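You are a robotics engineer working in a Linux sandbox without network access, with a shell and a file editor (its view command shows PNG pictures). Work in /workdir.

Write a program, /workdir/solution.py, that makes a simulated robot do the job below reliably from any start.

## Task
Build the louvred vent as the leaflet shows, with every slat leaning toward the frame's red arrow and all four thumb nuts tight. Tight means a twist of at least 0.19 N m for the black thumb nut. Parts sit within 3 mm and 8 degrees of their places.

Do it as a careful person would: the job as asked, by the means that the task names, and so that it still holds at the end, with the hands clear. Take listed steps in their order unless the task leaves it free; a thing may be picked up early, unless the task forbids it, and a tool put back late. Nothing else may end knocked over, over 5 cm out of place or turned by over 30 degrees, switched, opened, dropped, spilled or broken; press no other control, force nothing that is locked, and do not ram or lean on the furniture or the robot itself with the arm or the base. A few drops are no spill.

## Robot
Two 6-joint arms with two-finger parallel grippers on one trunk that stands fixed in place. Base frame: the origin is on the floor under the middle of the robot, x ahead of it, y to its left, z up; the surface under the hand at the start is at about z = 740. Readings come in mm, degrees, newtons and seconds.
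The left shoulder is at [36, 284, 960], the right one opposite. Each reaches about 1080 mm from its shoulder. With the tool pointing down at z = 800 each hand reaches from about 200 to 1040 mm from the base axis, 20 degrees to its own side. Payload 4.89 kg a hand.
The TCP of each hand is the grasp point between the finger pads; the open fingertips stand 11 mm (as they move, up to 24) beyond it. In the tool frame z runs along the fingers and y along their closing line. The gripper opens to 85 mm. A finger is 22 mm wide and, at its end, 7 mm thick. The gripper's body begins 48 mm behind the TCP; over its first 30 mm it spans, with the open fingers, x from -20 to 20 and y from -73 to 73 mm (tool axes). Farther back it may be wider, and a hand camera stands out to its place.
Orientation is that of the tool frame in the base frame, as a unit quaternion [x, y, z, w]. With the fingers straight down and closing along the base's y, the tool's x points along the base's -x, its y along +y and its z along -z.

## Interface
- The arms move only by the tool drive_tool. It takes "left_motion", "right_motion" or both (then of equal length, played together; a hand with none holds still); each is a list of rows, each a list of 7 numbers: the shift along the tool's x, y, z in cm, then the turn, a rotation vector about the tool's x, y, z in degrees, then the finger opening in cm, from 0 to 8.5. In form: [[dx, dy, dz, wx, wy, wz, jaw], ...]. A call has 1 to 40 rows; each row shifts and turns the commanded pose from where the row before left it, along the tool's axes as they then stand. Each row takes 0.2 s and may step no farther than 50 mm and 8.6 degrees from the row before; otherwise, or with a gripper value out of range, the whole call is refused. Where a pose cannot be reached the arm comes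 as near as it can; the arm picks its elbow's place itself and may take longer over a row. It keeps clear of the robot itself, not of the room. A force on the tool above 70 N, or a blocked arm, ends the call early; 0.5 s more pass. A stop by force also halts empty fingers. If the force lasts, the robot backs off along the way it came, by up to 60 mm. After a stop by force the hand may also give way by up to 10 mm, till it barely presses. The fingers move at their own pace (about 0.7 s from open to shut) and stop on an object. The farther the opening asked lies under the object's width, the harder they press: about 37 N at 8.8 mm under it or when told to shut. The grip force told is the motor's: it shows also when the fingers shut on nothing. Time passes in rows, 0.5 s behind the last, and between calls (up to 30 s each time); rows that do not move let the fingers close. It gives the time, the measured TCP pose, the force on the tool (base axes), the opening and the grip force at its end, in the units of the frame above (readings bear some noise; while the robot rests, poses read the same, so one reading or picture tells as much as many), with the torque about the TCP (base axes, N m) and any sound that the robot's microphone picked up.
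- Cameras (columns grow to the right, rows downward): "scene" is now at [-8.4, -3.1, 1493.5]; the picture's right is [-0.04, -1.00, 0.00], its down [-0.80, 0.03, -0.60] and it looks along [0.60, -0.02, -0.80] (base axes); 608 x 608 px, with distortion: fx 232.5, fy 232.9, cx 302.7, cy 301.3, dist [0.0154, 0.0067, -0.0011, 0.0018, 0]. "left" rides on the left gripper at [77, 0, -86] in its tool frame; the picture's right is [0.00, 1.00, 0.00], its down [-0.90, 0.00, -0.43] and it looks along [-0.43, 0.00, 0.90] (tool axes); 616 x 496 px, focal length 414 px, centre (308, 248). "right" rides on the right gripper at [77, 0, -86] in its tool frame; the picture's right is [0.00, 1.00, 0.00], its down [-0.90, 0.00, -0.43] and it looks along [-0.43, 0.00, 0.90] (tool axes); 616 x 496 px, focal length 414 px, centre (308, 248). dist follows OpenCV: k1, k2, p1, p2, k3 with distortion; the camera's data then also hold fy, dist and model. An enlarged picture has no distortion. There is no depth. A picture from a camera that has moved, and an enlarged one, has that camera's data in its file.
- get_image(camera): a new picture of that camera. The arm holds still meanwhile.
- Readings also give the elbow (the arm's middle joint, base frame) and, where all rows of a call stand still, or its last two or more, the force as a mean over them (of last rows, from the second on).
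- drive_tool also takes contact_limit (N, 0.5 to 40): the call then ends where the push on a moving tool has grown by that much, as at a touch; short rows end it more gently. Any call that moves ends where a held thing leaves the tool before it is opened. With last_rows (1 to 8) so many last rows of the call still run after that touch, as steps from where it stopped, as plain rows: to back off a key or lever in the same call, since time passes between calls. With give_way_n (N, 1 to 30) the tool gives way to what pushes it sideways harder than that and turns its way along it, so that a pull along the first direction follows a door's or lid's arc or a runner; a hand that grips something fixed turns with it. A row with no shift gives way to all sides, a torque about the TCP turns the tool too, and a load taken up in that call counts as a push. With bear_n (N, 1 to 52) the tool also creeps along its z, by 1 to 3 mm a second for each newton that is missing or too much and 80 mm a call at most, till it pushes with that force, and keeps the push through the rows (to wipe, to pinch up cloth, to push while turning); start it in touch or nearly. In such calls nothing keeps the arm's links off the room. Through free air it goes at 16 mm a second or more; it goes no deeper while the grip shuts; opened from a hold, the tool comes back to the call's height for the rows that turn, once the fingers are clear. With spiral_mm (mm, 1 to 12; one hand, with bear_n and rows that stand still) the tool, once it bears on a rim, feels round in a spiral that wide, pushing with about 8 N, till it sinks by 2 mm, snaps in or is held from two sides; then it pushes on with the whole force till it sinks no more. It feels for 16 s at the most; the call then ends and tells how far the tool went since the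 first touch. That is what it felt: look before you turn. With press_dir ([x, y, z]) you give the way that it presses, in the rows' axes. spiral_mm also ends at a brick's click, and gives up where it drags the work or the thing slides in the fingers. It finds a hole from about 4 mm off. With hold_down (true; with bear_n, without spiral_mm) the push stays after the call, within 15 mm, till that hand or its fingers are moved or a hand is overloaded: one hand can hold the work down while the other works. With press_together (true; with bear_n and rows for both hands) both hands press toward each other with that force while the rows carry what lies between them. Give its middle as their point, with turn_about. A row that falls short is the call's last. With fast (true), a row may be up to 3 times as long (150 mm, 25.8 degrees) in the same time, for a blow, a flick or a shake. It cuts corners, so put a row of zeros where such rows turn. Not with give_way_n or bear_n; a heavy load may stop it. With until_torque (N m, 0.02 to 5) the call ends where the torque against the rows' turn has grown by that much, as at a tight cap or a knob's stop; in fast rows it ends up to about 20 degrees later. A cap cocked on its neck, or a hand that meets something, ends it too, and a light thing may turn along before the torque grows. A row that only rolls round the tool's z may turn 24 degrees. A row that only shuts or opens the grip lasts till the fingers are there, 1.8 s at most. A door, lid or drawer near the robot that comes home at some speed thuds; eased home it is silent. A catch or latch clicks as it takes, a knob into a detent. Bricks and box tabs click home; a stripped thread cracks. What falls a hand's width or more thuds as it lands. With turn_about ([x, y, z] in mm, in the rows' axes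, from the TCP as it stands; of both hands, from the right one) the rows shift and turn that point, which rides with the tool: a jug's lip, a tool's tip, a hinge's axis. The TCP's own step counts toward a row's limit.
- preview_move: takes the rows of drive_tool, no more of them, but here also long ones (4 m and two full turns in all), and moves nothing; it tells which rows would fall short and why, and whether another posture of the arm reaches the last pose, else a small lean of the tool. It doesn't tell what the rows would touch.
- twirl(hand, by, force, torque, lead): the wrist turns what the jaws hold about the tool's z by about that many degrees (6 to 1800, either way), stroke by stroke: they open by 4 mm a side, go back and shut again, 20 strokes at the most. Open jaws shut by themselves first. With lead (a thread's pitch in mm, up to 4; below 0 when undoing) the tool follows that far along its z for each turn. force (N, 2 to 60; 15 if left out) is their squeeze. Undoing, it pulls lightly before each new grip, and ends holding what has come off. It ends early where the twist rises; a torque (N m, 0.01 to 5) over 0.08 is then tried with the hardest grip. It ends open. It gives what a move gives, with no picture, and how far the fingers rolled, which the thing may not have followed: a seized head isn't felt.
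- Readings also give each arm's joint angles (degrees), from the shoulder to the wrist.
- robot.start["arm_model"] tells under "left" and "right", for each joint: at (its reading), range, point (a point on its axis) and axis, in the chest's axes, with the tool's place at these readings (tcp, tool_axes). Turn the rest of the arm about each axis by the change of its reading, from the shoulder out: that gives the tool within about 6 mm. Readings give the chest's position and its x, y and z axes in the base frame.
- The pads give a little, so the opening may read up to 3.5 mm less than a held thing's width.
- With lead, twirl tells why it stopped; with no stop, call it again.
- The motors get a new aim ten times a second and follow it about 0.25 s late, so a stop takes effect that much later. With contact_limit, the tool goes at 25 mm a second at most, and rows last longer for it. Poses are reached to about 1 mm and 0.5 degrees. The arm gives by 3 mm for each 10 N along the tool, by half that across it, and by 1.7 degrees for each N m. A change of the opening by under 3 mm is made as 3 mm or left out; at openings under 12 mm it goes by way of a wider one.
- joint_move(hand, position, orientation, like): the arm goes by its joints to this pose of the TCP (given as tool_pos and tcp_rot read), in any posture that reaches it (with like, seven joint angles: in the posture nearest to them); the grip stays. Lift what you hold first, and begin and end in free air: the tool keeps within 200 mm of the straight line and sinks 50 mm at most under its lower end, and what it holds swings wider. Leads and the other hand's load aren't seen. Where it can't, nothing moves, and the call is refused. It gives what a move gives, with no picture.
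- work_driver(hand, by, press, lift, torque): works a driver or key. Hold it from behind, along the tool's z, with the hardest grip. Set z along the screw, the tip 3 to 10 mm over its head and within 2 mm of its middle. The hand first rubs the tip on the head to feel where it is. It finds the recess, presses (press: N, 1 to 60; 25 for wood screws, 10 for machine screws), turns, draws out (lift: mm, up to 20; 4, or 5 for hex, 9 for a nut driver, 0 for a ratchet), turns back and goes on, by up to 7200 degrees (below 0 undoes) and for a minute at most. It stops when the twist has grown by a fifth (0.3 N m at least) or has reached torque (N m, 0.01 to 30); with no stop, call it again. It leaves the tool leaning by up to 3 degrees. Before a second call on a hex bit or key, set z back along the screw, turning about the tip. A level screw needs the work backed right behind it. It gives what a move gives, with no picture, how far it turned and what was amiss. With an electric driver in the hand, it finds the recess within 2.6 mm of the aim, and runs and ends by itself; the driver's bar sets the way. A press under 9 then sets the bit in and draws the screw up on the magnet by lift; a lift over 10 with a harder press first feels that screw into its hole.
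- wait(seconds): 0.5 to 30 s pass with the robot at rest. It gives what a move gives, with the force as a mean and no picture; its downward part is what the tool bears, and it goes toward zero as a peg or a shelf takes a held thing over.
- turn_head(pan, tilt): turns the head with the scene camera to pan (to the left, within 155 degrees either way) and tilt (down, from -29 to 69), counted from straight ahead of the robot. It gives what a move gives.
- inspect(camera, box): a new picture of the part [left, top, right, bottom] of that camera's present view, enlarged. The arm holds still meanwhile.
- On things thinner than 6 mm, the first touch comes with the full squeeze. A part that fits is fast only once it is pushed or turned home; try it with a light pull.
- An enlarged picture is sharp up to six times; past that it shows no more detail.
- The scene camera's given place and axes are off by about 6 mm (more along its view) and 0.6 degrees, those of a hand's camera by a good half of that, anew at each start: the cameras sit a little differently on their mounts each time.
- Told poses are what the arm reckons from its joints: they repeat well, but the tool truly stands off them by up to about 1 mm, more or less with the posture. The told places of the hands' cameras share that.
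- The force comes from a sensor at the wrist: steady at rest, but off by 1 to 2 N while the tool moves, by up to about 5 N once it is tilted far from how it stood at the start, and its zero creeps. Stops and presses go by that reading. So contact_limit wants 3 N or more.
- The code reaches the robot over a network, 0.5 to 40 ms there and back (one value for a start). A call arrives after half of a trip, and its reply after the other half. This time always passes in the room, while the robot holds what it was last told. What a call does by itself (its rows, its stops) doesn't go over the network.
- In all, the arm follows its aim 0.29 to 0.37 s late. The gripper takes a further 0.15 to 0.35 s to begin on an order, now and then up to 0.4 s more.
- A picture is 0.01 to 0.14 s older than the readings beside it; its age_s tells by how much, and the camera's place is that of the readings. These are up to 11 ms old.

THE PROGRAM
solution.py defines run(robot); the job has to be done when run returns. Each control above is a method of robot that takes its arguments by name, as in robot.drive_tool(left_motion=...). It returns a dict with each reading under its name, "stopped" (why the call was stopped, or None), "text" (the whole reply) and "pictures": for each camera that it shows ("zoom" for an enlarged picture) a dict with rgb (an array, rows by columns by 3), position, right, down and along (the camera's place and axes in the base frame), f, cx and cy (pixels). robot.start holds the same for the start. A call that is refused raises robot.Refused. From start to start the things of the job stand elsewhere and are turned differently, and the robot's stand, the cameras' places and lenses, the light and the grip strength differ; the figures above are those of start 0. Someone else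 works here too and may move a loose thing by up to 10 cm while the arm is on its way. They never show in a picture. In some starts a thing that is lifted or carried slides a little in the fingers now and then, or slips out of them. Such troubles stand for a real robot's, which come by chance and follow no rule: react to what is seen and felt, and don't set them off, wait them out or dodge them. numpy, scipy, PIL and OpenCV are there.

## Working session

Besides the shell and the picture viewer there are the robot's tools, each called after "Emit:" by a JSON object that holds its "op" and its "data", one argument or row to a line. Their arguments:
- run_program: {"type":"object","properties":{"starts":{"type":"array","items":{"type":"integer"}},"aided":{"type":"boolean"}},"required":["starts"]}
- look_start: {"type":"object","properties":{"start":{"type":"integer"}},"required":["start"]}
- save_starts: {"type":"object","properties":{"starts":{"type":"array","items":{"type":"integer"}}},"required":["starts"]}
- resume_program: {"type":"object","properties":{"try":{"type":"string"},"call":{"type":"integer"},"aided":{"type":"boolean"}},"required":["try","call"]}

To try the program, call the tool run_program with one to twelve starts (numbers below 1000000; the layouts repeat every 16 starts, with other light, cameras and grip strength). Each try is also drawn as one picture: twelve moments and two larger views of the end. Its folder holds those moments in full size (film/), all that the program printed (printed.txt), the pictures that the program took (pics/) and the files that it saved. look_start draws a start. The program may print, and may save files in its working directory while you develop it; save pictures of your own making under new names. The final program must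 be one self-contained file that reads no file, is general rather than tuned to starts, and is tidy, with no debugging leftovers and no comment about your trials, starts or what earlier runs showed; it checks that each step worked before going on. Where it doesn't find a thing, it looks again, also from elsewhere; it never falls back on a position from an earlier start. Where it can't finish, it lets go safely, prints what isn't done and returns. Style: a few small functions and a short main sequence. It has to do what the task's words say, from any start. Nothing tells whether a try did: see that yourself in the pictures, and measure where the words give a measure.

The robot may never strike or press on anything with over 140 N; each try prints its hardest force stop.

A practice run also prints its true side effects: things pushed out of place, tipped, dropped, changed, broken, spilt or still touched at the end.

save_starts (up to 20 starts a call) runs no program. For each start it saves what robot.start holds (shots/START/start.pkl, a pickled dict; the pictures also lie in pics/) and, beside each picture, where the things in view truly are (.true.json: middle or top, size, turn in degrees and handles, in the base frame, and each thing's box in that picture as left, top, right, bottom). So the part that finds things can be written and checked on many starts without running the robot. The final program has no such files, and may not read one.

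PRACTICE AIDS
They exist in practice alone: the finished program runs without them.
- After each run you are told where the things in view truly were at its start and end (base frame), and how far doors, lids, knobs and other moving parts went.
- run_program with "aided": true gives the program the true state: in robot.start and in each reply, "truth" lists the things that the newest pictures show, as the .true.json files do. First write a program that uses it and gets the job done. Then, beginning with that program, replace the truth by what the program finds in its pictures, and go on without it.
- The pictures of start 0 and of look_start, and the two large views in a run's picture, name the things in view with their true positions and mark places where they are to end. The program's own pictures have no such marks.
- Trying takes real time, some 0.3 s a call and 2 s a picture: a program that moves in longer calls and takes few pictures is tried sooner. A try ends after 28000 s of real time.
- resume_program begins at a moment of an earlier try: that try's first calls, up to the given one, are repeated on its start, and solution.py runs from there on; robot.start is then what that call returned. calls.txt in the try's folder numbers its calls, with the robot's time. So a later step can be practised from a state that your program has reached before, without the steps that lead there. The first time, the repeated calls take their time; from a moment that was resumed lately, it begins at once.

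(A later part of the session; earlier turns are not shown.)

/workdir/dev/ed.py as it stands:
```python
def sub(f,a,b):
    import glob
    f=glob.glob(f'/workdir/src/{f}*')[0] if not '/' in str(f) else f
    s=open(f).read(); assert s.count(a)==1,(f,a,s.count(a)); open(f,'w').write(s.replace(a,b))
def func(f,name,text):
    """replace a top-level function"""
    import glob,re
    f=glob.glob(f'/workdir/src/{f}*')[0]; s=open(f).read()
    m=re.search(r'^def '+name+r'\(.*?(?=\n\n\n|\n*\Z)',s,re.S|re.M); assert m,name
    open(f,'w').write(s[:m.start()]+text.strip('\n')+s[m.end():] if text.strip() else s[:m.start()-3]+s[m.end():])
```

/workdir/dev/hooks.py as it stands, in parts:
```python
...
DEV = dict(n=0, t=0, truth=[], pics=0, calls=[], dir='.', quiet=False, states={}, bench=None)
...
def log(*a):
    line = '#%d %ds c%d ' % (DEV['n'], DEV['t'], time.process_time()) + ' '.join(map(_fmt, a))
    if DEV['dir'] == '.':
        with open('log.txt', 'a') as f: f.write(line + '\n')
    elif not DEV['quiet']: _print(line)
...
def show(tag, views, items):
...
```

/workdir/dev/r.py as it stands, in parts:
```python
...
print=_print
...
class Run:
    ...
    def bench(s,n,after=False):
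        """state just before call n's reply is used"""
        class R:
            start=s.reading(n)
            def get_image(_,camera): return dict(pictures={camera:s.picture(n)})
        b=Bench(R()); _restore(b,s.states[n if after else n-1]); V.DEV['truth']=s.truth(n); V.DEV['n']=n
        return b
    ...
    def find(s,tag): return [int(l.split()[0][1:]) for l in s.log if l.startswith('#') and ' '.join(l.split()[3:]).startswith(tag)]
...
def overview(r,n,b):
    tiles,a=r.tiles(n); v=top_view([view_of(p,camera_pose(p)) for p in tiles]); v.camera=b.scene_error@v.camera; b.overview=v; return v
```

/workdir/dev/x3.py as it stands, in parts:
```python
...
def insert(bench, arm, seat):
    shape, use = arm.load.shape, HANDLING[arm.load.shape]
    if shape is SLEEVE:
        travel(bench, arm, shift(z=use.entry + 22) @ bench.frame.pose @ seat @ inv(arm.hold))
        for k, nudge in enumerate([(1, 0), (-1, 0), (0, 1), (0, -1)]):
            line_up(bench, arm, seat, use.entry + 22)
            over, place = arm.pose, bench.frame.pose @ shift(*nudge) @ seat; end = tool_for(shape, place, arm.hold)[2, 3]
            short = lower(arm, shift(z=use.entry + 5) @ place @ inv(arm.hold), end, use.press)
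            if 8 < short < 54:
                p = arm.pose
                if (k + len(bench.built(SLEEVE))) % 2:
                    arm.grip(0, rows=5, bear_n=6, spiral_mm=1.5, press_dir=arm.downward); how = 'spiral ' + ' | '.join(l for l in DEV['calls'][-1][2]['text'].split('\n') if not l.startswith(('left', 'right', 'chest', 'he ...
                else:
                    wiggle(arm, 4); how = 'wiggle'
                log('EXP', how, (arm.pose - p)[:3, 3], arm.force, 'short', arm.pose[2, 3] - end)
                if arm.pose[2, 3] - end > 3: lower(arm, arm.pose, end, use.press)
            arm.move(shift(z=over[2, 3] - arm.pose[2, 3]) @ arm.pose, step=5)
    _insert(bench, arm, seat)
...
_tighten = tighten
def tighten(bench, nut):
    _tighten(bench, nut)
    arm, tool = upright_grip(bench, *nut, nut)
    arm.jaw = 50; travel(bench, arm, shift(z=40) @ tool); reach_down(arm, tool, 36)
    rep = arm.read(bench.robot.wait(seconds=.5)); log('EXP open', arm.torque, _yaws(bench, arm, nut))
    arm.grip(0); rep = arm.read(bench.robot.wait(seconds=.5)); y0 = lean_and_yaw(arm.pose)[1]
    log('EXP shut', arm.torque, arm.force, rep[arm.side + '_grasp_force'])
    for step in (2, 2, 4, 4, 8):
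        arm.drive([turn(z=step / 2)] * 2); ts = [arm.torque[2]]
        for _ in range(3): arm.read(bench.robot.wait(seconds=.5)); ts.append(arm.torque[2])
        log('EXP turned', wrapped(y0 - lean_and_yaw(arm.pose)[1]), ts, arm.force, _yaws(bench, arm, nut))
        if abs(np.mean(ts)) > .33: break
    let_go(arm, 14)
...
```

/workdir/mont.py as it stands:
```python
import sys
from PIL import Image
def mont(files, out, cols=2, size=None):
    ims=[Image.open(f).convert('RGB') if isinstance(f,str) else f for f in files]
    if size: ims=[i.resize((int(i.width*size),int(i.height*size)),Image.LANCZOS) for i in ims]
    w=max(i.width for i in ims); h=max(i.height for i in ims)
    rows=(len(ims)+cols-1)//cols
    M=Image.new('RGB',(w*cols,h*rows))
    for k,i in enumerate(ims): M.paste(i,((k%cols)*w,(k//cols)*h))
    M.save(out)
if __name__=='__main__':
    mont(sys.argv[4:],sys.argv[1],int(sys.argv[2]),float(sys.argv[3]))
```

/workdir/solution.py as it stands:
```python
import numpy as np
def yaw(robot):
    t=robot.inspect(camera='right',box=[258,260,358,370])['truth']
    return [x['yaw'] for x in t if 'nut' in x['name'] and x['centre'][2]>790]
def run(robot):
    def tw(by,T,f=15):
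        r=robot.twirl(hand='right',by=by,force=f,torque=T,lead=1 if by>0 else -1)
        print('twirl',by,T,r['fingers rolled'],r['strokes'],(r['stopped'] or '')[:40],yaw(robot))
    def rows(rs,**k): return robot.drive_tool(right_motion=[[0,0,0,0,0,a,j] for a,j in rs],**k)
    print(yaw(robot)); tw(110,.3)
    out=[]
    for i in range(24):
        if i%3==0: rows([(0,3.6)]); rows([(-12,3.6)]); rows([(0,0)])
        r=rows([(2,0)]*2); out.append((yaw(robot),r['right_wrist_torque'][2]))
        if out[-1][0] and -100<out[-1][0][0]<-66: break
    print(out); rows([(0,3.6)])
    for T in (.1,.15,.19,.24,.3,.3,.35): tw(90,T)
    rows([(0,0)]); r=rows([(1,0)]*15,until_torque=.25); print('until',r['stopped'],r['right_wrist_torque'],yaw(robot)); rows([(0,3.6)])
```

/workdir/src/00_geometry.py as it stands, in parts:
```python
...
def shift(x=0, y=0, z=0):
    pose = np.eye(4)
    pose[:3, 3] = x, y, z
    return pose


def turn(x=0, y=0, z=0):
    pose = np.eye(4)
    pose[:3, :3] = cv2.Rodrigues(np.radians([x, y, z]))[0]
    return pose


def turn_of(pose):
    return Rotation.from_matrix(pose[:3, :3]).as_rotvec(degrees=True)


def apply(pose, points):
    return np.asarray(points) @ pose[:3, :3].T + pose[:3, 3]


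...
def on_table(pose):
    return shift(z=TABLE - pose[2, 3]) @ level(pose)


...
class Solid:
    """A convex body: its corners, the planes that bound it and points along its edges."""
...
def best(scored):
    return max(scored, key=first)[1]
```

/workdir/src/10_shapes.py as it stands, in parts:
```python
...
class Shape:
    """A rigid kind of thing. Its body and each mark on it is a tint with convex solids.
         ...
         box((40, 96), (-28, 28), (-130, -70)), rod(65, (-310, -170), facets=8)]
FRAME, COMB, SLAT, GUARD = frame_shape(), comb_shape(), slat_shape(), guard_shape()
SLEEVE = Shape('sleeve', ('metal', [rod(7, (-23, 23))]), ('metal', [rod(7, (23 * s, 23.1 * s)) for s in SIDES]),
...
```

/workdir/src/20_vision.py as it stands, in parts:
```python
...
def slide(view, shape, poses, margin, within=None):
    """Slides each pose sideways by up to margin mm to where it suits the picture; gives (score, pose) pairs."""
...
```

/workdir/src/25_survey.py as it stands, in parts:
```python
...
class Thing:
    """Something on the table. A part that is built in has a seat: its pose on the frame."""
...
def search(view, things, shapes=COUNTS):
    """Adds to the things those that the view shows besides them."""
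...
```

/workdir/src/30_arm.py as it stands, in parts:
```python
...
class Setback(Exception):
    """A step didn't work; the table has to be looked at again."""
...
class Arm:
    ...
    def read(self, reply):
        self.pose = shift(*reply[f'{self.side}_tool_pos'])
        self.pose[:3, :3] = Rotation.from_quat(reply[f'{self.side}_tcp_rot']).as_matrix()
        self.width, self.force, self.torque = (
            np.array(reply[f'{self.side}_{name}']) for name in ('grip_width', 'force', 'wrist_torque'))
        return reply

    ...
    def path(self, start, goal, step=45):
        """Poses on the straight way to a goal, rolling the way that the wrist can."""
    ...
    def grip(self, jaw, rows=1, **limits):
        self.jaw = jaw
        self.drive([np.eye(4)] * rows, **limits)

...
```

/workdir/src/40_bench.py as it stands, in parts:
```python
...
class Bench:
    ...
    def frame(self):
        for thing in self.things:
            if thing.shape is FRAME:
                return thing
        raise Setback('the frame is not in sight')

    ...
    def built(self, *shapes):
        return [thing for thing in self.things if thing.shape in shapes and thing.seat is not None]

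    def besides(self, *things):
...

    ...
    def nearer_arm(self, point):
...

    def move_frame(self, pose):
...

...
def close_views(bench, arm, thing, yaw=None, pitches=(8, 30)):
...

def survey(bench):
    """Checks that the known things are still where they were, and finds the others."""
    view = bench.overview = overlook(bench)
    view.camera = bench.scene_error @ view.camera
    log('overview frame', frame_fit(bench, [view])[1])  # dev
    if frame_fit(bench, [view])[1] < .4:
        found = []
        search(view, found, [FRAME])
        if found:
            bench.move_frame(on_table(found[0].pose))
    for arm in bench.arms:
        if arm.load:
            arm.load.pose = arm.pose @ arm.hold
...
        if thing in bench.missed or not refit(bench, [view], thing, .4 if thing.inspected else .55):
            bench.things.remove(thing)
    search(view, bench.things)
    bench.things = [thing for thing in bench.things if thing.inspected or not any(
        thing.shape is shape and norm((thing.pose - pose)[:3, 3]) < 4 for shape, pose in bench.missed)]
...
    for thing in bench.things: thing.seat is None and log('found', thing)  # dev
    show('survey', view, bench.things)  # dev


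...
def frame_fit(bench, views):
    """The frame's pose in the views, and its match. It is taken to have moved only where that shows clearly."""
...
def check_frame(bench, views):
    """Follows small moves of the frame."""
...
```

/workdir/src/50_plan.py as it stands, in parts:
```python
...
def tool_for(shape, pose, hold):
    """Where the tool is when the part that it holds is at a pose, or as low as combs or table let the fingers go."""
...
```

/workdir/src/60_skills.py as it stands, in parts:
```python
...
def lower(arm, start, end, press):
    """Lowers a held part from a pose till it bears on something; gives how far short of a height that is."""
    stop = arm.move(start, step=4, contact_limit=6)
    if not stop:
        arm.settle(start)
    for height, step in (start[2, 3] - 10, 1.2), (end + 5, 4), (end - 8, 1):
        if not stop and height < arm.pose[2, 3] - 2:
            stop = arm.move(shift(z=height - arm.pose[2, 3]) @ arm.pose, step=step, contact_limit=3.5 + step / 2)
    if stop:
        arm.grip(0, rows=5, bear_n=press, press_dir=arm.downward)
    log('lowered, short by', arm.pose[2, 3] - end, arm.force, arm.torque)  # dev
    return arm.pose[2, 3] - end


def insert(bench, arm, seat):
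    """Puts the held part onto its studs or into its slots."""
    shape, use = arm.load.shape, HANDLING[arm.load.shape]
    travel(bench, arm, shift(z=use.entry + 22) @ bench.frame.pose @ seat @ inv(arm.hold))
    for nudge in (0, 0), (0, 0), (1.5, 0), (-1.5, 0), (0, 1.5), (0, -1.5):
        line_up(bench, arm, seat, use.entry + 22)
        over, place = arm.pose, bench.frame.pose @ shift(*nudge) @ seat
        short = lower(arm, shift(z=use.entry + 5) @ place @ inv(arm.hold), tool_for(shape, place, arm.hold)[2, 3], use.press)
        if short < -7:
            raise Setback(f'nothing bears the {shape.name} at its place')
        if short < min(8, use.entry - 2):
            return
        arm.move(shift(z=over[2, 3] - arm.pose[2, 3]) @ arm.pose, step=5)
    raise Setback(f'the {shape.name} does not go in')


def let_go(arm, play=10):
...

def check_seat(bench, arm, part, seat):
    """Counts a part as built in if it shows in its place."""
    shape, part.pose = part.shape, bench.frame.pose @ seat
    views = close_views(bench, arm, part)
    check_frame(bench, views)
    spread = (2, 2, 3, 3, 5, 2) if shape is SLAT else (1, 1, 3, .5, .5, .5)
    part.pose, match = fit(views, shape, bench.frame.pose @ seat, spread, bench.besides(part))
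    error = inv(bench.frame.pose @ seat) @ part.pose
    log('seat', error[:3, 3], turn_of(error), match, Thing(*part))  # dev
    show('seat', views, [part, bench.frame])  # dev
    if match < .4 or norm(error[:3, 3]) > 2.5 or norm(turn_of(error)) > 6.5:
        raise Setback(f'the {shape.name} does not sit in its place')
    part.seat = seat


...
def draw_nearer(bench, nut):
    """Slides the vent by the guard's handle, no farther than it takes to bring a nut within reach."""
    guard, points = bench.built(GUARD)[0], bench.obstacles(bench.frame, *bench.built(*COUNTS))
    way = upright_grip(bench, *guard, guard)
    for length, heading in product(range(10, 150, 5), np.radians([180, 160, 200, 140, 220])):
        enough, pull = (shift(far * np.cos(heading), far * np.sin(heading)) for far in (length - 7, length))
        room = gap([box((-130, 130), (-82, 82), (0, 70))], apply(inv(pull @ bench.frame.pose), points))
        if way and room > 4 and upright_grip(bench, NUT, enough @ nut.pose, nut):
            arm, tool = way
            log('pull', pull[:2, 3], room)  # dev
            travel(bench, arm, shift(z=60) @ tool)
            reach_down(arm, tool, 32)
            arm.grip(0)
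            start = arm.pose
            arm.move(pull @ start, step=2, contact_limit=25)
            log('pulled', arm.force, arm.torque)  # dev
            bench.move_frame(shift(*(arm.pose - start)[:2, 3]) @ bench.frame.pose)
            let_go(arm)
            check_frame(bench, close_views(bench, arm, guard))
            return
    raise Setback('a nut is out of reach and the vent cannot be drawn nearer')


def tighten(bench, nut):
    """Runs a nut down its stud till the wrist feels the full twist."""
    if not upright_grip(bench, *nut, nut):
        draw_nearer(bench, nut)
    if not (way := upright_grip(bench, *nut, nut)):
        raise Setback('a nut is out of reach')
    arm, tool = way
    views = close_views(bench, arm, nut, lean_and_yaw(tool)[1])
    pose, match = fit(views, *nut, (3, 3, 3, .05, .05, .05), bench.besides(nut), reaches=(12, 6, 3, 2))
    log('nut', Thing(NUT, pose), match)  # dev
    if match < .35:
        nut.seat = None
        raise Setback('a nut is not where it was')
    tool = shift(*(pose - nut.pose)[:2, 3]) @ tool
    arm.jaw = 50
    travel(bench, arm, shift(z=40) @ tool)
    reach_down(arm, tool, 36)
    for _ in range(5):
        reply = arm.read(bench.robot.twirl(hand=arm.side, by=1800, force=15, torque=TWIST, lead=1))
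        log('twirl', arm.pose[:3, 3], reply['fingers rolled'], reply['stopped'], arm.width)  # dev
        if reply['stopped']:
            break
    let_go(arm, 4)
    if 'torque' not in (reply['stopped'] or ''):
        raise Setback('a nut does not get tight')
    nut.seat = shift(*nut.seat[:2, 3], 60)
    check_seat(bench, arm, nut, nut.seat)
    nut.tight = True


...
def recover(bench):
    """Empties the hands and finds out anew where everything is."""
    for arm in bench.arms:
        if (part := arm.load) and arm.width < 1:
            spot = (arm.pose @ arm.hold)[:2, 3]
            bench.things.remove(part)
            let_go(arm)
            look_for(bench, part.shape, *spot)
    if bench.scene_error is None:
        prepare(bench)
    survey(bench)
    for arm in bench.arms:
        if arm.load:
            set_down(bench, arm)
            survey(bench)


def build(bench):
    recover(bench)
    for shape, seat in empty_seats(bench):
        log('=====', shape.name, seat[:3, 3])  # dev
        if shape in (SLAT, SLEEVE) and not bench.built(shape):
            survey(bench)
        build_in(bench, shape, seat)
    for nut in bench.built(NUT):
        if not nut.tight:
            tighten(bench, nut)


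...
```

```bash
cd /workdir
cd dev; python - <<'EOF'
from ed import *
sub('60','''        short = lower(arm, shift(z=use.entry + 5) @ place @ inv(arm.hold), tool_for(shape, place, arm.hold)[2, 3], use.press)
''','''        end = tool_for(shape, place, arm.hold)[2, 3]
        lower(arm, shift(z=use.entry + 5) @ place @ inv(arm.hold), end, use.press)
        if 8 < arm.pose[2, 3] - end < use.entry - 5:            # on its stud, but caught on the stud's shoulder
            arm.grip(0, rows=5, bear_n=use.press, spiral_mm=1.5, press_dir=arm.downward)
            log('spiral', arm.pose[2, 3] - end, arm.force)  # dev
        short = arm.pose[2, 3] - end
''')
sub('60','''till it bears on something; gives how far short of a height that is."""''','''till it bears on something, slowest at the start and near the end height."""''')
sub('60','''    return arm.pose[2, 3] - end
''','')
func('60','check_seat','''
def sits_well(bench, views, part, seat):
    place = bench.frame.pose @ seat
    spread = (2, 2, 3, 3, 5, 2) if part.shape is SLAT else (1, 1, 3, .5, .5, .5)
    part.pose, match = fit(views, part.shape, place, spread, bench.besides(part))
    error = inv(place) @ part.pose
    log('seat', error[:3, 3], turn_of(error), match, Thing(*part))  # dev
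    return match > .4 and norm(error[:3, 3]) < 2.5 and norm(turn_of(error)) < 6.5


def check_seat(bench, arm, part, seat):
    """Counts a part as built in only if it shows in its place."""
    part.pose, part.seat = bench.frame.pose @ seat, seat
    views = close_views(bench, arm, part)
    check_frame(bench, views)
    show('seat', views, [part, bench.frame])  # dev
    if not sits_well(bench, views, part, seat):
        part.seat = None
        raise Setback(f'the {part.shape.name} does not sit in its place')


def review(bench):
    """Checks that all parts built in so far are still in their places."""
    arm = bench.nearer_arm(bench.frame.pose[:3, 3])
    views = close_views(bench, arm, bench.frame, turn_of(bench.frame.pose)[2] + 90)
    check_frame(bench, views)
    show('review', views, bench.built(*COUNTS))  # dev
    for part in bench.built(SLAT, SLEEVE):
        if not sits_well(bench, views, part, part.seat):
            check_seat(bench, arm, part, part.seat)
''')
sub('60','''    for _ in range(5):
        reply = arm.read(bench.robot.twirl(hand=arm.side, by=1800, force=15, torque=TWIST, lead=1))
        log('twirl', arm.pose[:3, 3], reply['fingers rolled'], reply['stopped'], arm.width)  # dev
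        if reply['stopped']:
            break
    let_go(arm, 4)
    if 'torque' not in (reply['stopped'] or ''):
        raise Setback('a nut does not get tight')
    nut.seat = shift(*nut.seat[:2, 3], 60)
    check_seat(bench, arm, nut, nut.seat)
''','''    tight = any(resists(arm, twist) for twist in [TWIST] * 5 + [.8 * TWIST] * 2)
    let_go(arm, 4)
    check_seat(bench, arm, nut, shift(*nut.seat[:2, 3], 60))
    if not tight:
        raise Setback('a nut does not get tight')
''')
sub('60','''def tighten(''','''def resists(arm, twist):
    """Turns the nut between the fingers on; tells whether it took the twist almost without turning."""
    reply = arm.read(arm.robot.twirl(hand=arm.side, by=1800, force=15, torque=twist, lead=1))
    log('twirl', arm.pose[:3, 3], reply['fingers rolled'], reply['stopped'], arm.width)  # dev
    return 'rose to the torque' in (reply['stopped'] or '') and reply['fingers rolled'] < 15


def tighten(''')
sub('60','''        if shape in (SLAT, SLEEVE) and not bench.built(shape):
            survey(bench)
''','''        if shape in (SLEEVE, GUARD) and not bench.built(shape):
            review(bench)
        if shape in (SLAT, SLEEVE, NUT) and not bench.built(shape):
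            survey(bench)
''')
sub('60','''        if (part := arm.load) and arm.width < 1:
''','''        if arm.load:
            arm.grip(0)
        if (part := arm.load) and arm.width < 1:
''')
sub('40','''    log('overview frame', frame_fit(bench, [view])[1])  # dev
    if frame_fit(bench, [view])[1] < .4:
        found = []
        search(view, found, [FRAME])
        if found:
            bench.move_frame(on_table(found[0].pose))
''','''    track_frame(bench, view)
''')
sub('40','''def survey(''','''def track_frame(bench, view):
    """Finds the frame again, by the guard once that is on, if it has been moved far."""
    before, match = bench.frame.pose, frame_fit(bench, [view])[1]
    log('overview frame', match)  # dev
    if match < .5:
        shape, pose = (bench.built(GUARD) or [bench.frame])[0]
        moved = best(slide(view, shape, [pose @ turn(z=yaw) for yaw in range(-45, 46, 3)], 130))
        bench.move_frame(moved @ inv(pose) @ before)
        after, better = frame_fit(bench, [view])
        log('overview frame again', Thing(FRAME, after), better)  # dev
        bench.move_frame(after if better > match + .1 else before)


def survey(''')
EOF
cd ..; cat > tmp/q.py <<'EOF'
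import sys; sys.path.insert(0,'dev')
from r import *
rng=np.random.default_rng(0)
for s in ('017_start19','017_start11'):
  r=Run(s)
  for n in r.find('survey')[::4]:
    b=r.bench(n+1); v=overview(r,n,b); P=b.frame.pose; V.DEV['quiet']=True; m0=frame_fit(b,[v])[1]; out=[]
    for d in (8,15,25,90):
        a=rng.uniform(0,6.3); b.move_frame(shift(d*np.cos(a),d*np.sin(a))@P@turn(z=rng.uniform(-1,1)*d/6)); m=frame_fit(b,[v])[1]; track_frame(b,v); out.append('%d: m%.2f err %.1f'%(d,m,norm((b.frame.pose-P)[:3,3])))
    print(s,n,len(b.built(*COUNTS)),'%.2f'%m0,out)
EOF
OMP_NUM_THREADS=1 python tmp/q.py
```

```text
017_start19 41 0 0.87 ['8: m0.87 err 8.0', '15: m0.87 err 15.0', '25: m0.14 err 0.2', '90: m0.04 err 0.1']
017_start19 213 2 0.79 ['8: m0.77 err 8.0', '15: m0.75 err 15.0', '25: m0.17 err 25.0', '90: m0.07 err 90.0']
017_start19 456 8 0.70 ['8: m0.69 err 8.0', '15: m0.70 err 15.0', '25: m0.38 err 25.0', '90: m0.03 err 90.0']
017_start19 600 10 0.65 ['8: m0.65 err 8.0', '15: m0.39 err 15.0', '25: m0.19 err 25.0', '90: m0.04 err 90.0']
017_start19 781 12 0.63 ['8: m0.59 err 8.0', '15: m0.46 err 15.0', '25: m0.39 err 25.0', '90: m0.08 err 90.0']
017_start19 963 15 0.61 ['8: m0.65 err 8.0', '15: m0.27 err 15.0', '25: m0.17 err 25.0', '90: m0.10 err 45.1']
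017_start19 1112 17 0.65 ['8: m0.59 err 8.0', '15: m0.28 err 15.0', '25: m0.26 err 25.0', '90: m0.04 err 46.0']
017_start19 1213 18 0.32 ['8: m0.35 err 8.0', '15: m0.07 err 15.0', '25: m0.07 err 25.0', '90: m0.22 err 90.0']
017_start11 41 0 0.88 ['8: m0.88 err 8.0', '15: m0.35 err 0.4', '25: m0.22 err 0.4', '90: m0.04 err 0.4']
017_start11 360 10 0.71 ['8: m0.71 err 8.0', '15: m0.71 err 15.0', '25: m0.22 err 25.0', '90: m0.08 err 90.0']
```

```bash
cd /workdir/dev; python - <<'EOF'
from ed import *
func('40','track_frame','''
def track_frame(bench, view):
    """Finds the frame again, by the silhouette of all that is built, if it has been moved far."""
    before, (pose, match) = bench.frame.pose, frame_fit(bench, [view])
    log('overview frame', match)  # dev
    if match < .55:
        solids = [TRAY] + [Solid(apply(part.seat, part.shape.corners)) for part in bench.built(COMB, GUARD)]
        guessed = [before @ turn(z=yaw) for yaw in range(-45, 46, 3)]
        bench.move_frame(best(slide(view, Shape('vent', ('grey', solids)), guessed, 130)))
        pose, match = max((pose, match), frame_fit(bench, [view]), key=lambda found: found[1])
    bench.move_frame(pose if match > .5 and norm((pose - before)[:3, 3]) > 4 else before)
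''')
sub('10',"FRAME, COMB, SLAT, GUARD =","TRAY = box((-130, 130), (-82, 82), (0, 7))\nFRAME, COMB, SLAT, GUARD =")
sub('60',"gap([box((-130, 130), (-82, 82), (0, 70))], apply","gap([TRAY], apply")
EOF
cd ..; OMP_NUM_THREADS=1 python tmp/q.py; grep "overview frame" runs/017_start19/log.txt | awk '{printf "%s:%s ",$1,$6}'; python mont.py tmp/a.png 1 .6 runs/017_start19/v1213_survey.jpg
```

```text
017_start19 41 0 0.87 ['8: m0.87 err 0.1', '15: m0.87 err 0.2', '25: m0.14 err 0.1', '90: m0.04 err 0.1']
017_start19 213 2 0.79 ['8: m0.77 err 0.1', '15: m0.75 err 0.0', '25: m0.17 err 0.1', '90: m0.07 err 0.1']
017_start19 456 8 0.70 ['8: m0.69 err 0.5', '15: m0.70 err 0.5', '25: m0.38 err 0.5', '90: m0.03 err 0.5']
017_start19 600 10 0.65 ['8: m0.65 err 0.6', '15: m0.39 err 0.5', '25: m0.19 err 0.5', '90: m0.04 err 0.5']
017_start19 781 12 0.63 ['8: m0.59 err 0.6', '15: m0.46 err 0.5', '25: m0.39 err 1.0', '90: m0.08 err 0.5']
017_start19 963 15 0.61 ['8: m0.65 err 0.1', '15: m0.27 err 0.2', '25: m0.17 err 0.2', '90: m0.10 err 0.2']
017_start19 1112 17 0.65 ['8: m0.59 err 0.5', '15: m0.28 err 0.5', '25: m0.26 err 0.5', '90: m0.04 err 0.5']
017_start19 1213 18 0.32 ['8: m0.35 err 8.0', '15: m0.07 err 15.0', '25: m0.07 err 25.0', '90: m0.22 err 90.0']
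017_start11 41 0 0.88 ['8: m0.88 err 0.4', '15: m0.35 err 0.4', '25: m0.22 err 0.1', '90: m0.04 err 0.4']
017_start11 360 10 0.71 ['8: m0.71 err 0.6', '15: m0.71 err 0.6', '25: m0.22 err 0.5', '90: m0.08 err 0.5']
#41:0.87 #73:0.87 #129:0.78 #183:0.78 #213:0.79 #221:0.78 #277:0.76 #402:0.71 #456:0.70 #510:0.68 #538:0.68 #570:0.66 #600:0.65 #608:0.66 #670:0.66 #723:0.64 #781:0.63 #799:0.64 #853:0.64 #907:0.63 #963:0.61 #1007:0.48 #1030:0.48 #1061:0.60 #1112:0.65 #1155:0.46 #1175:0.32 #1194:0.31 #1213:0.32 #1232:0.46 #1262:0.69 #1291:0.68 
```

View /workdir/tmp/a.png

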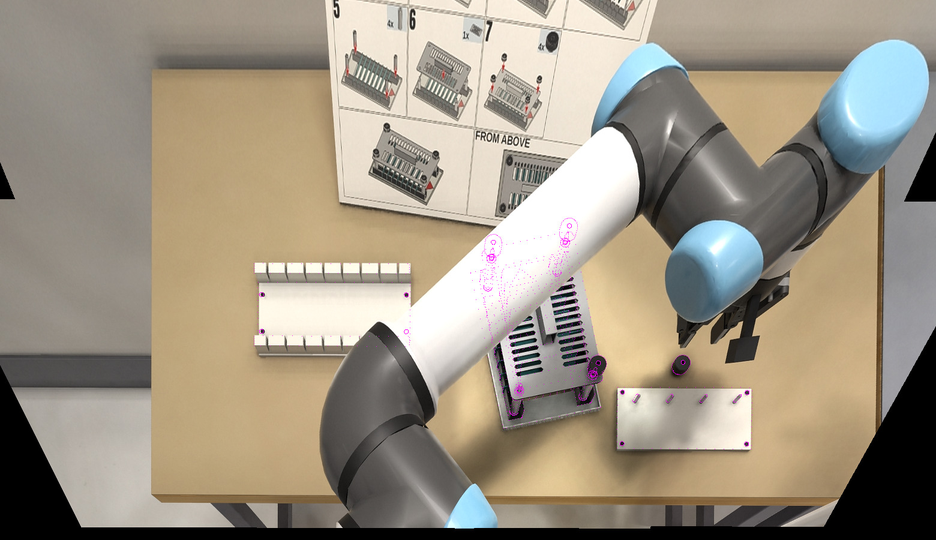

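```bash
cd /workdir && ls && ls src dev && wc -l src/*.py && cat build.sh
```

```text
build.sh
data
dev
mont.py
pics
runs
shots
solution.py
src
start0
tmp
dev:
collect.py
dat.py
ed.py
hooks.py
lg.sh
lib0.py
lib1.py
r.py
st.py
t1.py
t10.py
t11.py
t12.py
t13.py
t14.py
t15.py
t16.py
t17.py
t18.py
t19.py
t2.py
t20.py
t21.py
t22.py
t23.py
t24.py
t25.py
t26.py
t3.py
t4.py
t5.py
t6.py
t7.py
t8.py
t9.py
util.py
v.py
x1.py
x2.py
x3.py

src:
00_geometry.py
10_shapes.py
20_vision.py
25_survey.py
30_arm.py
40_bench.py
50_plan.py
60_skills.py
  120 src/00_geometry.py
  128 src/10_shapes.py
  169 src/20_vision.py
  179 src/25_survey.py
  120 src/30_arm.py
  248 src/40_bench.py
  160 src/50_plan.py
  352 src/60_skills.py
 1476 total
#!/bin/bash
# ./build.sh dev [extra.py]  |  ./build.sh final
cd /workdir
if [ "$1" = final ]; then cat src/*.py | grep -v '# dev$' > solution.py
else cat src/*.py $2 dev/hooks.py > solution.py; fi
python -c "import solution" && wc -l solution.py
```

```bash
cd /workdir && cat src/30_arm.py src/40_bench.py
```

```text
# ---------------------------------------------------------------- arms

DOWN = turn(y=180)
MOUNT = shift(76.8, 0, -86.2) @ turn(y=-25.5) @ turn(z=90)


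class Setback(Exception):
    """A step didn't work; the table has to be looked at again."""


def lean_and_yaw(tool):
    """A tool's attitude as a lean out of the vertical after a turn about it."""
    axis = np.array([tool[1, 2], -tool[0, 2], 0])
    lean = unit(axis) * np.degrees(np.arctan2(norm(axis), -tool[2, 2]))
    upright = turn(*-lean) @ tool @ DOWN
    return lean, np.degrees(np.arctan2(upright[1, 0], upright[0, 0]))


class Arm:
    def __init__(self, robot, side):
        self.robot, self.side, self.sign = robot, side, 1 if side == 'left' else -1
        self.base = np.array([60, 420 * self.sign, 960])
        self.home = shift(480, 580 * self.sign, 1060) @ DOWN
        self.mount, self.jaw = MOUNT, 85
        self.load = self.hold = None
        self.read(robot.start)

    def read(self, reply):
        self.pose = shift(*reply[f'{self.side}_tool_pos'])
        self.pose[:3, :3] = Rotation.from_quat(reply[f'{self.side}_tcp_rot']).as_matrix()
        self.width, self.force, self.torque = (
            np.array(reply[f'{self.side}_{name}']) for name in ('grip_width', 'force', 'wrist_torque'))
        return reply

    @property
    def downward(self):
        return (-self.pose[2, :3]).tolist()

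    def posture(self, tool):
        """For a tool pose: the way from the shoulder to the forearm's end, the wrist's roll and the arm's heading."""
        wrist = tool[:3, 3] - 242 * tool[:3, 2] - self.base
        heading = np.arctan2(wrist[1], wrist[0]) + self.sign * np.arcsin(min(1, 134 / norm(wrist[:2])))
        across = np.array([-np.sin(heading), np.cos(heading), 0])
        link = unit(np.cross(tool[:3, 2], across))
        roll = np.arctan2(-tool[:3, 1] @ link, -tool[:3, 0] @ link)
        return wrist + 134 * self.sign * across - 100 * link, np.degrees(roll), np.degrees(heading)

    def reaches(self, tool, spare=0):
        stretch, roll, _ = self.posture(tool)
        return 200 < norm(stretch) < 810 - spare and abs(roll) < 170 - 2 * spare and tool[2, 2] < -.5

    def path(self, start, goal, step=45):
        """Poses on the straight way to a goal, rolling the way that the wrist can."""
        (lean, yaw), (goal_lean, goal_yaw) = lean_and_yaw(start), lean_and_yaw(goal)
        swing = sum(self.posture(goal)[1:]) - sum(self.posture(start)[1:])
        swing += wrapped(goal_yaw - yaw - swing)
        way, tilt = goal[:3, 3] - start[:3, 3], goal_lean - lean
        count = int(max(norm(way) / step, (abs(swing) + norm(tilt)) / 8.4)) + 1
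        return [shift(*start[:3, 3] + t * way) @ turn(*lean + t * tilt) @ turn(z=yaw + t * swing) @ DOWN
                for t in np.arange(1, count + 1) / count]

    def drive(self, steps, **limits):
        """Plays steps of the tool; tells why they were stopped, if they were."""
        rows = [[*map(float, [*step[:3, 3] / 10, *turn_of(step), self.jaw / 10])] for step in steps]
        for first in range(0, len(rows), 40):
            reply = self.read(self.robot.drive_tool(**{f'{self.side}_motion': rows[first:first + 40]}, **limits))
            if reply['stopped']:
                log('stopped', self.pose[:3, 3], self.force, self.width, reply['stopped'][:60])  # dev
                return reply['stopped']
        return None

    def move(self, *goals, step=45, **limits):
        poses = [self.pose]
        for goal in goals:
            poses += self.path(poses[-1], goal, step)
        return self.drive([inv(a) @ b for a, b in zip(poses, poses[1:])], **limits)

    def settle(self, goal):
        """Takes out what is left of an error, in the whole millimetres and half degrees that the arm follows."""
        for _ in range(2):
            way, angle = goal[:3, 3] - self.pose[:3, 3], turn_of(goal @ inv(self.pose))
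            error = np.array([way.round() * (abs(way) > (.65, .65, 1.5)), (angle * 2).round() / 2 * (abs(angle) > (.6, .6, .33))])
            if not error.any() or abs(error).max() > 4:
                break
            self.drive([motion((error @ self.pose[:3, :3]).ravel())])

    def grip(self, jaw, rows=1, **limits):
        self.jaw = jaw
        self.drive([np.eye(4)] * rows, **limits)

    def view(self):
        picture = self.robot.get_image(camera=self.side)['pictures'][self.side]
        tool = camera_pose(picture) @ inv(MOUNT)
        tool[:3, 3] = self.pose[:3, 3]
        fingers = [(shape(round(float(self.width), 1)), tool) for shape in (pads_shape, hand_shape)]
        return view_of(picture, tool @ self.mount, fingers)


def calibrate(arm, views, frame):
    """Finds how the hand's camera sits, from its own fingertips and from views of the frame."""
    def poses(values):
        camera = inv(MOUNT @ motion(values[:6]))
        return [seen for tool in tools for seen in (camera @ inv(tool) @ frame @ motion(values[6:]), camera)]

    tools, values = [view.blockers[0][1] for view in views], np.zeros(12)
    for reach in 24, 24, 16, 8, 4, 2, 2:
        marks = []
        for view, tool in zip(views, tools):
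            view.camera, pads = tool @ MOUNT @ motion(values[:6]), view.blockers[0][0]
            points, outward = map(np.vstack, zip(*(rim(view, pad, inv(view.camera) @ tool) for pad in pads.solids)))
            back, inner = points[:, 2].max() - points[:, 2], abs(points[:, 1]) < abs(points[:, 1]).min() + .1
            bare = (back < 6) | inner & (back < 30)
            marks += [(view, outline(view, FRAME, frame @ motion(values[6:]))),
                      (view, [('dark', points[bare], outward[bare])])]
        values, match = solve(marks, poses, (4, 4, 6, .5, .5, .5, 20, 20, .1, .02, .02, 5), values, reach)
    arm.mount = MOUNT @ motion(values[:6])
    log('calibrated', arm.side, values, match)  # dev
    return frame @ motion(values[6:]), match


# ---------------------------------------------------------------- what is where

CLEAR = TABLE + 90


class Bench:
    """The robot's arms and what it knows of the table."""

    def __init__(self, robot):
        self.robot, self.arms = robot, [Arm(robot, 'left'), Arm(robot, 'right')]
        self.things, self.tried, self.missed = [], [], []
        self.scene_error = self.overview = None

    @property
    def frame(self):
        for thing in self.things:
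            if thing.shape is FRAME:
                return thing
        raise Setback('the frame is not in sight')

    def loose(self, shape):
        return [thing for thing in self.things if thing.shape is shape and thing.seat is None]

    def built(self, *shapes):
        return [thing for thing in self.things if thing.shape in shapes and thing.seat is not None]

    def besides(self, *things):
        return [thing for thing in self.things if thing not in (*things, *(arm.load for arm in self.arms))]

    def obstacles(self, *ignored):
        return np.vstack([np.zeros((0, 3))] + [apply(pose, shape.points) for shape, pose in self.besides(*ignored)])

    def nearer_arm(self, point):
        return min(self.arms, key=lambda arm: norm(arm.base - point) + norm(arm.pose[:3, 3] - point) / 4)

    def move_frame(self, pose):
        self.frame.pose = pose
        for thing in self.built(*COUNTS):
            thing.pose = pose @ thing.seat


def clearance(arm, tool, jaw, points):
    """How near the hand or the wrist comes to any of the points; below zero also if it is too near the table."""
    body = [*hand_shape(jaw).solids, *WRIST]
    joints = np.linspace(arm.base + arm.posture(tool)[0], apply(tool, (0, 0, -242)), 3)
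    if min(joints[:, 2].min() - 75, *(apply(tool, solid.corners)[:, 2].min() for solid in body)) < TABLE + 5:
        return -9
    high = points[points[:, 2] > joints[:, 2].min() - 110]
    points = apply(inv(tool), points)
    points = points[(abs(points[:, 0]) < 115) & (abs(points[:, 1]) < 95) & (points[:, 2] < 45)]
    return min(gap(pads_shape(jaw).solids + body, points), norm(high - joints[:, None], axis=2).min(initial=999) - 80)


def lowest(arm, tool):
    """The height of the lowest bit of the fingers or of what they hold."""
    tips = pads_shape(round(arm.jaw)).bottom(tool)
    return min(tips, arm.load.shape.bottom(tool @ arm.hold)) if arm.load else tips


def travel(bench, arm, goal):
    """Takes a hand to a pose: over the things on the table, round the leaflet and with the other arm away."""
    for other in bench.arms:
        if other is not arm and goal is not arm.home:
            park(bench, other)
    start, end = (shift(z=max(0, CLEAR - lowest(arm, tool))) @ tool for tool in (arm.pose, goal))
    tall = bench.obstacles(*(thing for thing in bench.things if thing.shape is not LEAFLET))
    for back in 0, 50, 100, 150, 200:
        route = [shift(-back if tool[0, 3] > 650 else 0) @ tool for tool in (start, end)]
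        poses = arm.path(*route, 25)[:-1]
        if all(clearance(arm, tool, 85, tall) > 5 for tool in poses) and not (arm.load and any(
                gap(arm.load.shape.solids, apply(inv(tool @ arm.hold), tall)) < 10 for tool in poses)):
            break
    if stop := arm.move(start, *(route if back else []), end, goal, step=24 if arm.load else 45):
        raise Setback(f'the {arm.side} hand was stopped on its way: {stop}')
    if norm((goal - arm.pose)[:3, 3]) > 12:
        raise Setback(f'the {arm.side} hand does not reach {goal[:3, 3].round()}')


def park(bench, arm):
    if norm(arm.pose[:3, 3] - arm.home[:3, 3]) > 20:
        travel(bench, arm, arm.home)


def vantage(bench, arm, point, distance, yaw, pitch):
    """A free tool pose, near the given yaw, from which the hand's camera looks down at a point."""
    x, y = unit((point - arm.base)[:2])
    points = bench.obstacles()
    for slant, swing in sorted(product(range(0, 49, 12), range(-150, 181, 30)), key=lambda way: 5 * way[0] + abs(way[1])):
        tool = (shift(*point) @ turn(slant * y, -slant * x) @ turn(z=yaw + swing) @ DOWN @ turn(y=-pitch)
                @ shift(z=-distance) @ turn(y=-4) @ turn(z=90) @ inv(MOUNT))
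        if arm.reaches(tool) and clearance(arm, tool, 85, points) > 20:
            return tool
    raise Setback(f'the {arm.side} hand has no view of {point.round()}')


def look_at(bench, arm, point, distance, yaw=None, pitches=(8, 30)):
    """Brings the open hand over a point and takes a picture from each of several angles."""
    arm.jaw, views = 85, []
    for pitch in pitches:
        yaw = lean_and_yaw(arm.pose)[1] if yaw is None or views else yaw
        travel(bench, arm, vantage(bench, arm, np.array(point), distance, yaw, pitch))
        views.append(arm.view())
    return views


def close_views(bench, arm, thing, yaw=None, pitches=(8, 30)):
    return look_at(bench, arm, thing.pose[:3, 3], max(210, 2.2 * thing.shape.radius), yaw, pitches)


def overlook(bench):
    """Takes the arms out of the way and a sharp picture of the whole table."""
    for arm in bench.arms:
        park(bench, arm)
    scene, tiles = bench.robot.get_image(camera='scene')['pictures']['scene'], []
    spots = [(900, y, 290) for y in (420, -50, -520)] + [(540, y, 215) for y in (480, 130, -220, -570)]
    for x, y, half in spots:
        right, down, along = apply(inv(camera_pose(scene)), [x, y, TABLE])
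        window = [int(np.clip(scene['c' + axis] + scene['f'] * (at + side * half) / along, 0, len(scene['rgb'])))
                  for side in SIDES for axis, at in (('x', right), ('y', down))]
        picture = bench.robot.inspect(camera='scene', box=window)['pictures']['zoom']
        tiles.append(view_of(picture, camera_pose(picture)))
    return top_view(tiles)


def track_frame(bench, view):
    """Finds the frame again, by the silhouette of all that is built, if it has been moved far."""
    before, (pose, match) = bench.frame.pose, frame_fit(bench, [view])
    log('overview frame', match)  # dev
    if match < .55:
        solids = [TRAY] + [Solid(apply(part.seat, part.shape.corners)) for part in bench.built(COMB, GUARD)]
        guessed = [before @ turn(z=yaw) for yaw in range(-45, 46, 3)]
        bench.move_frame(best(slide(view, Shape('vent', ('grey', solids)), guessed, 130)))
        pose, match = max((pose, match), frame_fit(bench, [view]), key=lambda found: found[1])
    bench.move_frame(pose if match > .5 and norm((pose - before)[:3, 3]) > 4 else before)


def survey(bench):
    """Checks that the known things are still where they were, and finds the others."""
    view = bench.overview = overlook(bench)
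    view.camera = bench.scene_error @ view.camera
    track_frame(bench, view)
    for arm in bench.arms:
        if arm.load:
            arm.load.pose = arm.pose @ arm.hold
    for thing in bench.besides(bench.frame, *bench.built(*COUNTS), *bench.loose(RACK), *bench.loose(PLATE)):
        if thing in bench.missed or not refit(bench, [view], thing, .4 if thing.inspected else .55):
            bench.things.remove(thing)
    search(view, bench.things)
    bench.things = [thing for thing in bench.things if thing.inspected or not any(
        thing.shape is shape and norm((thing.pose - pose)[:3, 3]) < 4 for shape, pose in bench.missed)]
    log('survey', ' '.join(f'{shape.name}:{len(bench.loose(shape))}' for shape in COUNTS))  # dev
    for thing in bench.things: thing.seat is None and log('found', thing)  # dev
    show('survey', view, bench.things)  # dev


def refit(bench, views, thing, least, slack=.05):
    """Corrects a loose thing's pose a little, if it shows well enough; tells whether it does."""
    pose, match = fit(views, *thing, (2, 2, slack, .05, slack, 1), bench.besides(thing))
    if match > least:
        thing.pose = pose
    return match > least


def refit_around(bench, views, point, radius, *ignored):
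    for thing in bench.besides(bench.frame, *bench.built(*COUNTS), *bench.loose(LEAFLET), *ignored):
        if norm(thing.pose[:3, 3] - point) < thing.shape.radius + radius:
            refit(bench, views, thing, .6, 4 if thing.shape in (SLAT, SLEEVE, NUT) else .05)


def look_for(bench, shape, x, y):
    """Looks round a spot with a hand's camera for a part that isn't known yet; tells whether one is there."""
    spot = np.array([x, y, TABLE + 20])
    views = look_at(bench, bench.nearer_arm(spot), spot, 290)
    refit_around(bench, views, spot, 100)
    pose, match = locate(views, shape, (spot, spot + (0, 0, 1)), 90, bench.besides())
    log('look for', Thing(shape, pose), match)  # dev
    show('lookfor', views, [(shape, pose)])  # dev
    if match > .62:
        bench.things.append(Thing(shape, pose))
        bench.things[-1].inspected = True
    return match > .62


def scan(bench, shape):
    """Looks over the table with the hands' cameras for a part that the head can't see."""
    hiding = [apply(thing.pose, spot)[:2] for kind, spots in (
        (FRAME, [(-65, 0, 0), (65, 0, 0)]), (PLATE, [(0, -55, 0), (0, 55, 0)]), (GUARD, [(0, -60, 0), (0, 60, 0)]),
        (RACK, [(0, -65, 0), (0, 65, 0)])) for thing in bench.loose(kind) for spot in spots]
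    for x, y in [*hiding, *product((850, 690, 530), range(-560, 561, 160))]:
        if look_for(bench, shape, x, y):
            return
    raise Setback(f'no loose {shape.name} is in sight')


def prepare(bench):
    """Finds the frame and tunes all three cameras on it."""
    bench.things = []
    bench.robot.turn_head(pan=0, tilt=48)
    search(overlook(bench), bench.things, [LEAFLET, FRAME])
    first_seen = bench.frame.pose
    bench.frame.pose = on_table(first_seen)
    for arm in bench.arms:
        views = [close_views(bench, arm, bench.frame, yaw * arm.sign, [8])[0] for yaw in (-100, -10, 80)]
        bench.frame.pose, match = calibrate(arm, views, best(slide(views[1], FRAME, [bench.frame.pose], 60)))
        show('calibration', views, [bench.frame])  # dev
        if match < .65:
            raise Setback(f'the frame does not show clearly to the {arm.side} hand')
    seen, match = fit([overlook(bench)], FRAME, first_seen, (5, 5, 3, .2, .2, 2))
    if match < .6 or norm((seen - first_seen)[:3, 3]) > 4:
        raise Setback('the frame was moved')
    bench.scene_error = bench.frame.pose @ inv(seen)


def inspect_part(bench, arm, part, yaw):
    """Looks at a loose part from close by and settles how it lies; gives the pictures."""
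    views, shape = close_views(bench, arm, part, yaw), part.shape
    ray = bench.overview.camera[:3, 3], part.pose[:3, 3]
    pose, match = locate(views, shape, ray, 12, bench.besides(part), [best(slide(views[0], shape, [part.pose], 10))])
    log('inspect', Thing(shape, pose), match)  # dev
    show('inspect', views, [(shape, pose)])  # dev
    part.inspected = match > (.42 if shape.period else .55)
    if not part.inspected:
        bench.missed.append(part)
        raise Setback(f'the {shape.name} is not where it was')
    part.pose = pose
    refit_around(bench, views, pose[:3, 3], shape.radius + 20, part)
    return views


def frame_fit(bench, views):
    """The frame's pose in the views, and its match. It is taken to have moved only where that shows clearly."""
    riders = [(thing.shape, thing.seat) for thing in bench.built(GUARD, NUT) or bench.built(COMB)]
    others = [thing for thing in bench.things if thing is not bench.frame]
    still, moved = (fit(views, *bench.frame, (far, far, .02, .02, .02, yaw), others, riders=riders, reaches=reaches)
                    for far, yaw, reaches in ((.7, .07, (4, 2)), (4, 1.5, (16, 8, 4, 2))))
    return moved if moved[1] > still[1] + .05 else still


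def check_frame(bench, views):
    """Follows small moves of the frame."""
    pose, match = frame_fit(bench, views)
    log('frame', offset(level(pose), bench.frame.pose, pose), match, Thing(FRAME, pose))  # dev
    if match < .25:
        raise Setback('the frame is not where it was')
    if match > .35:
        bench.move_frame(pose)
```

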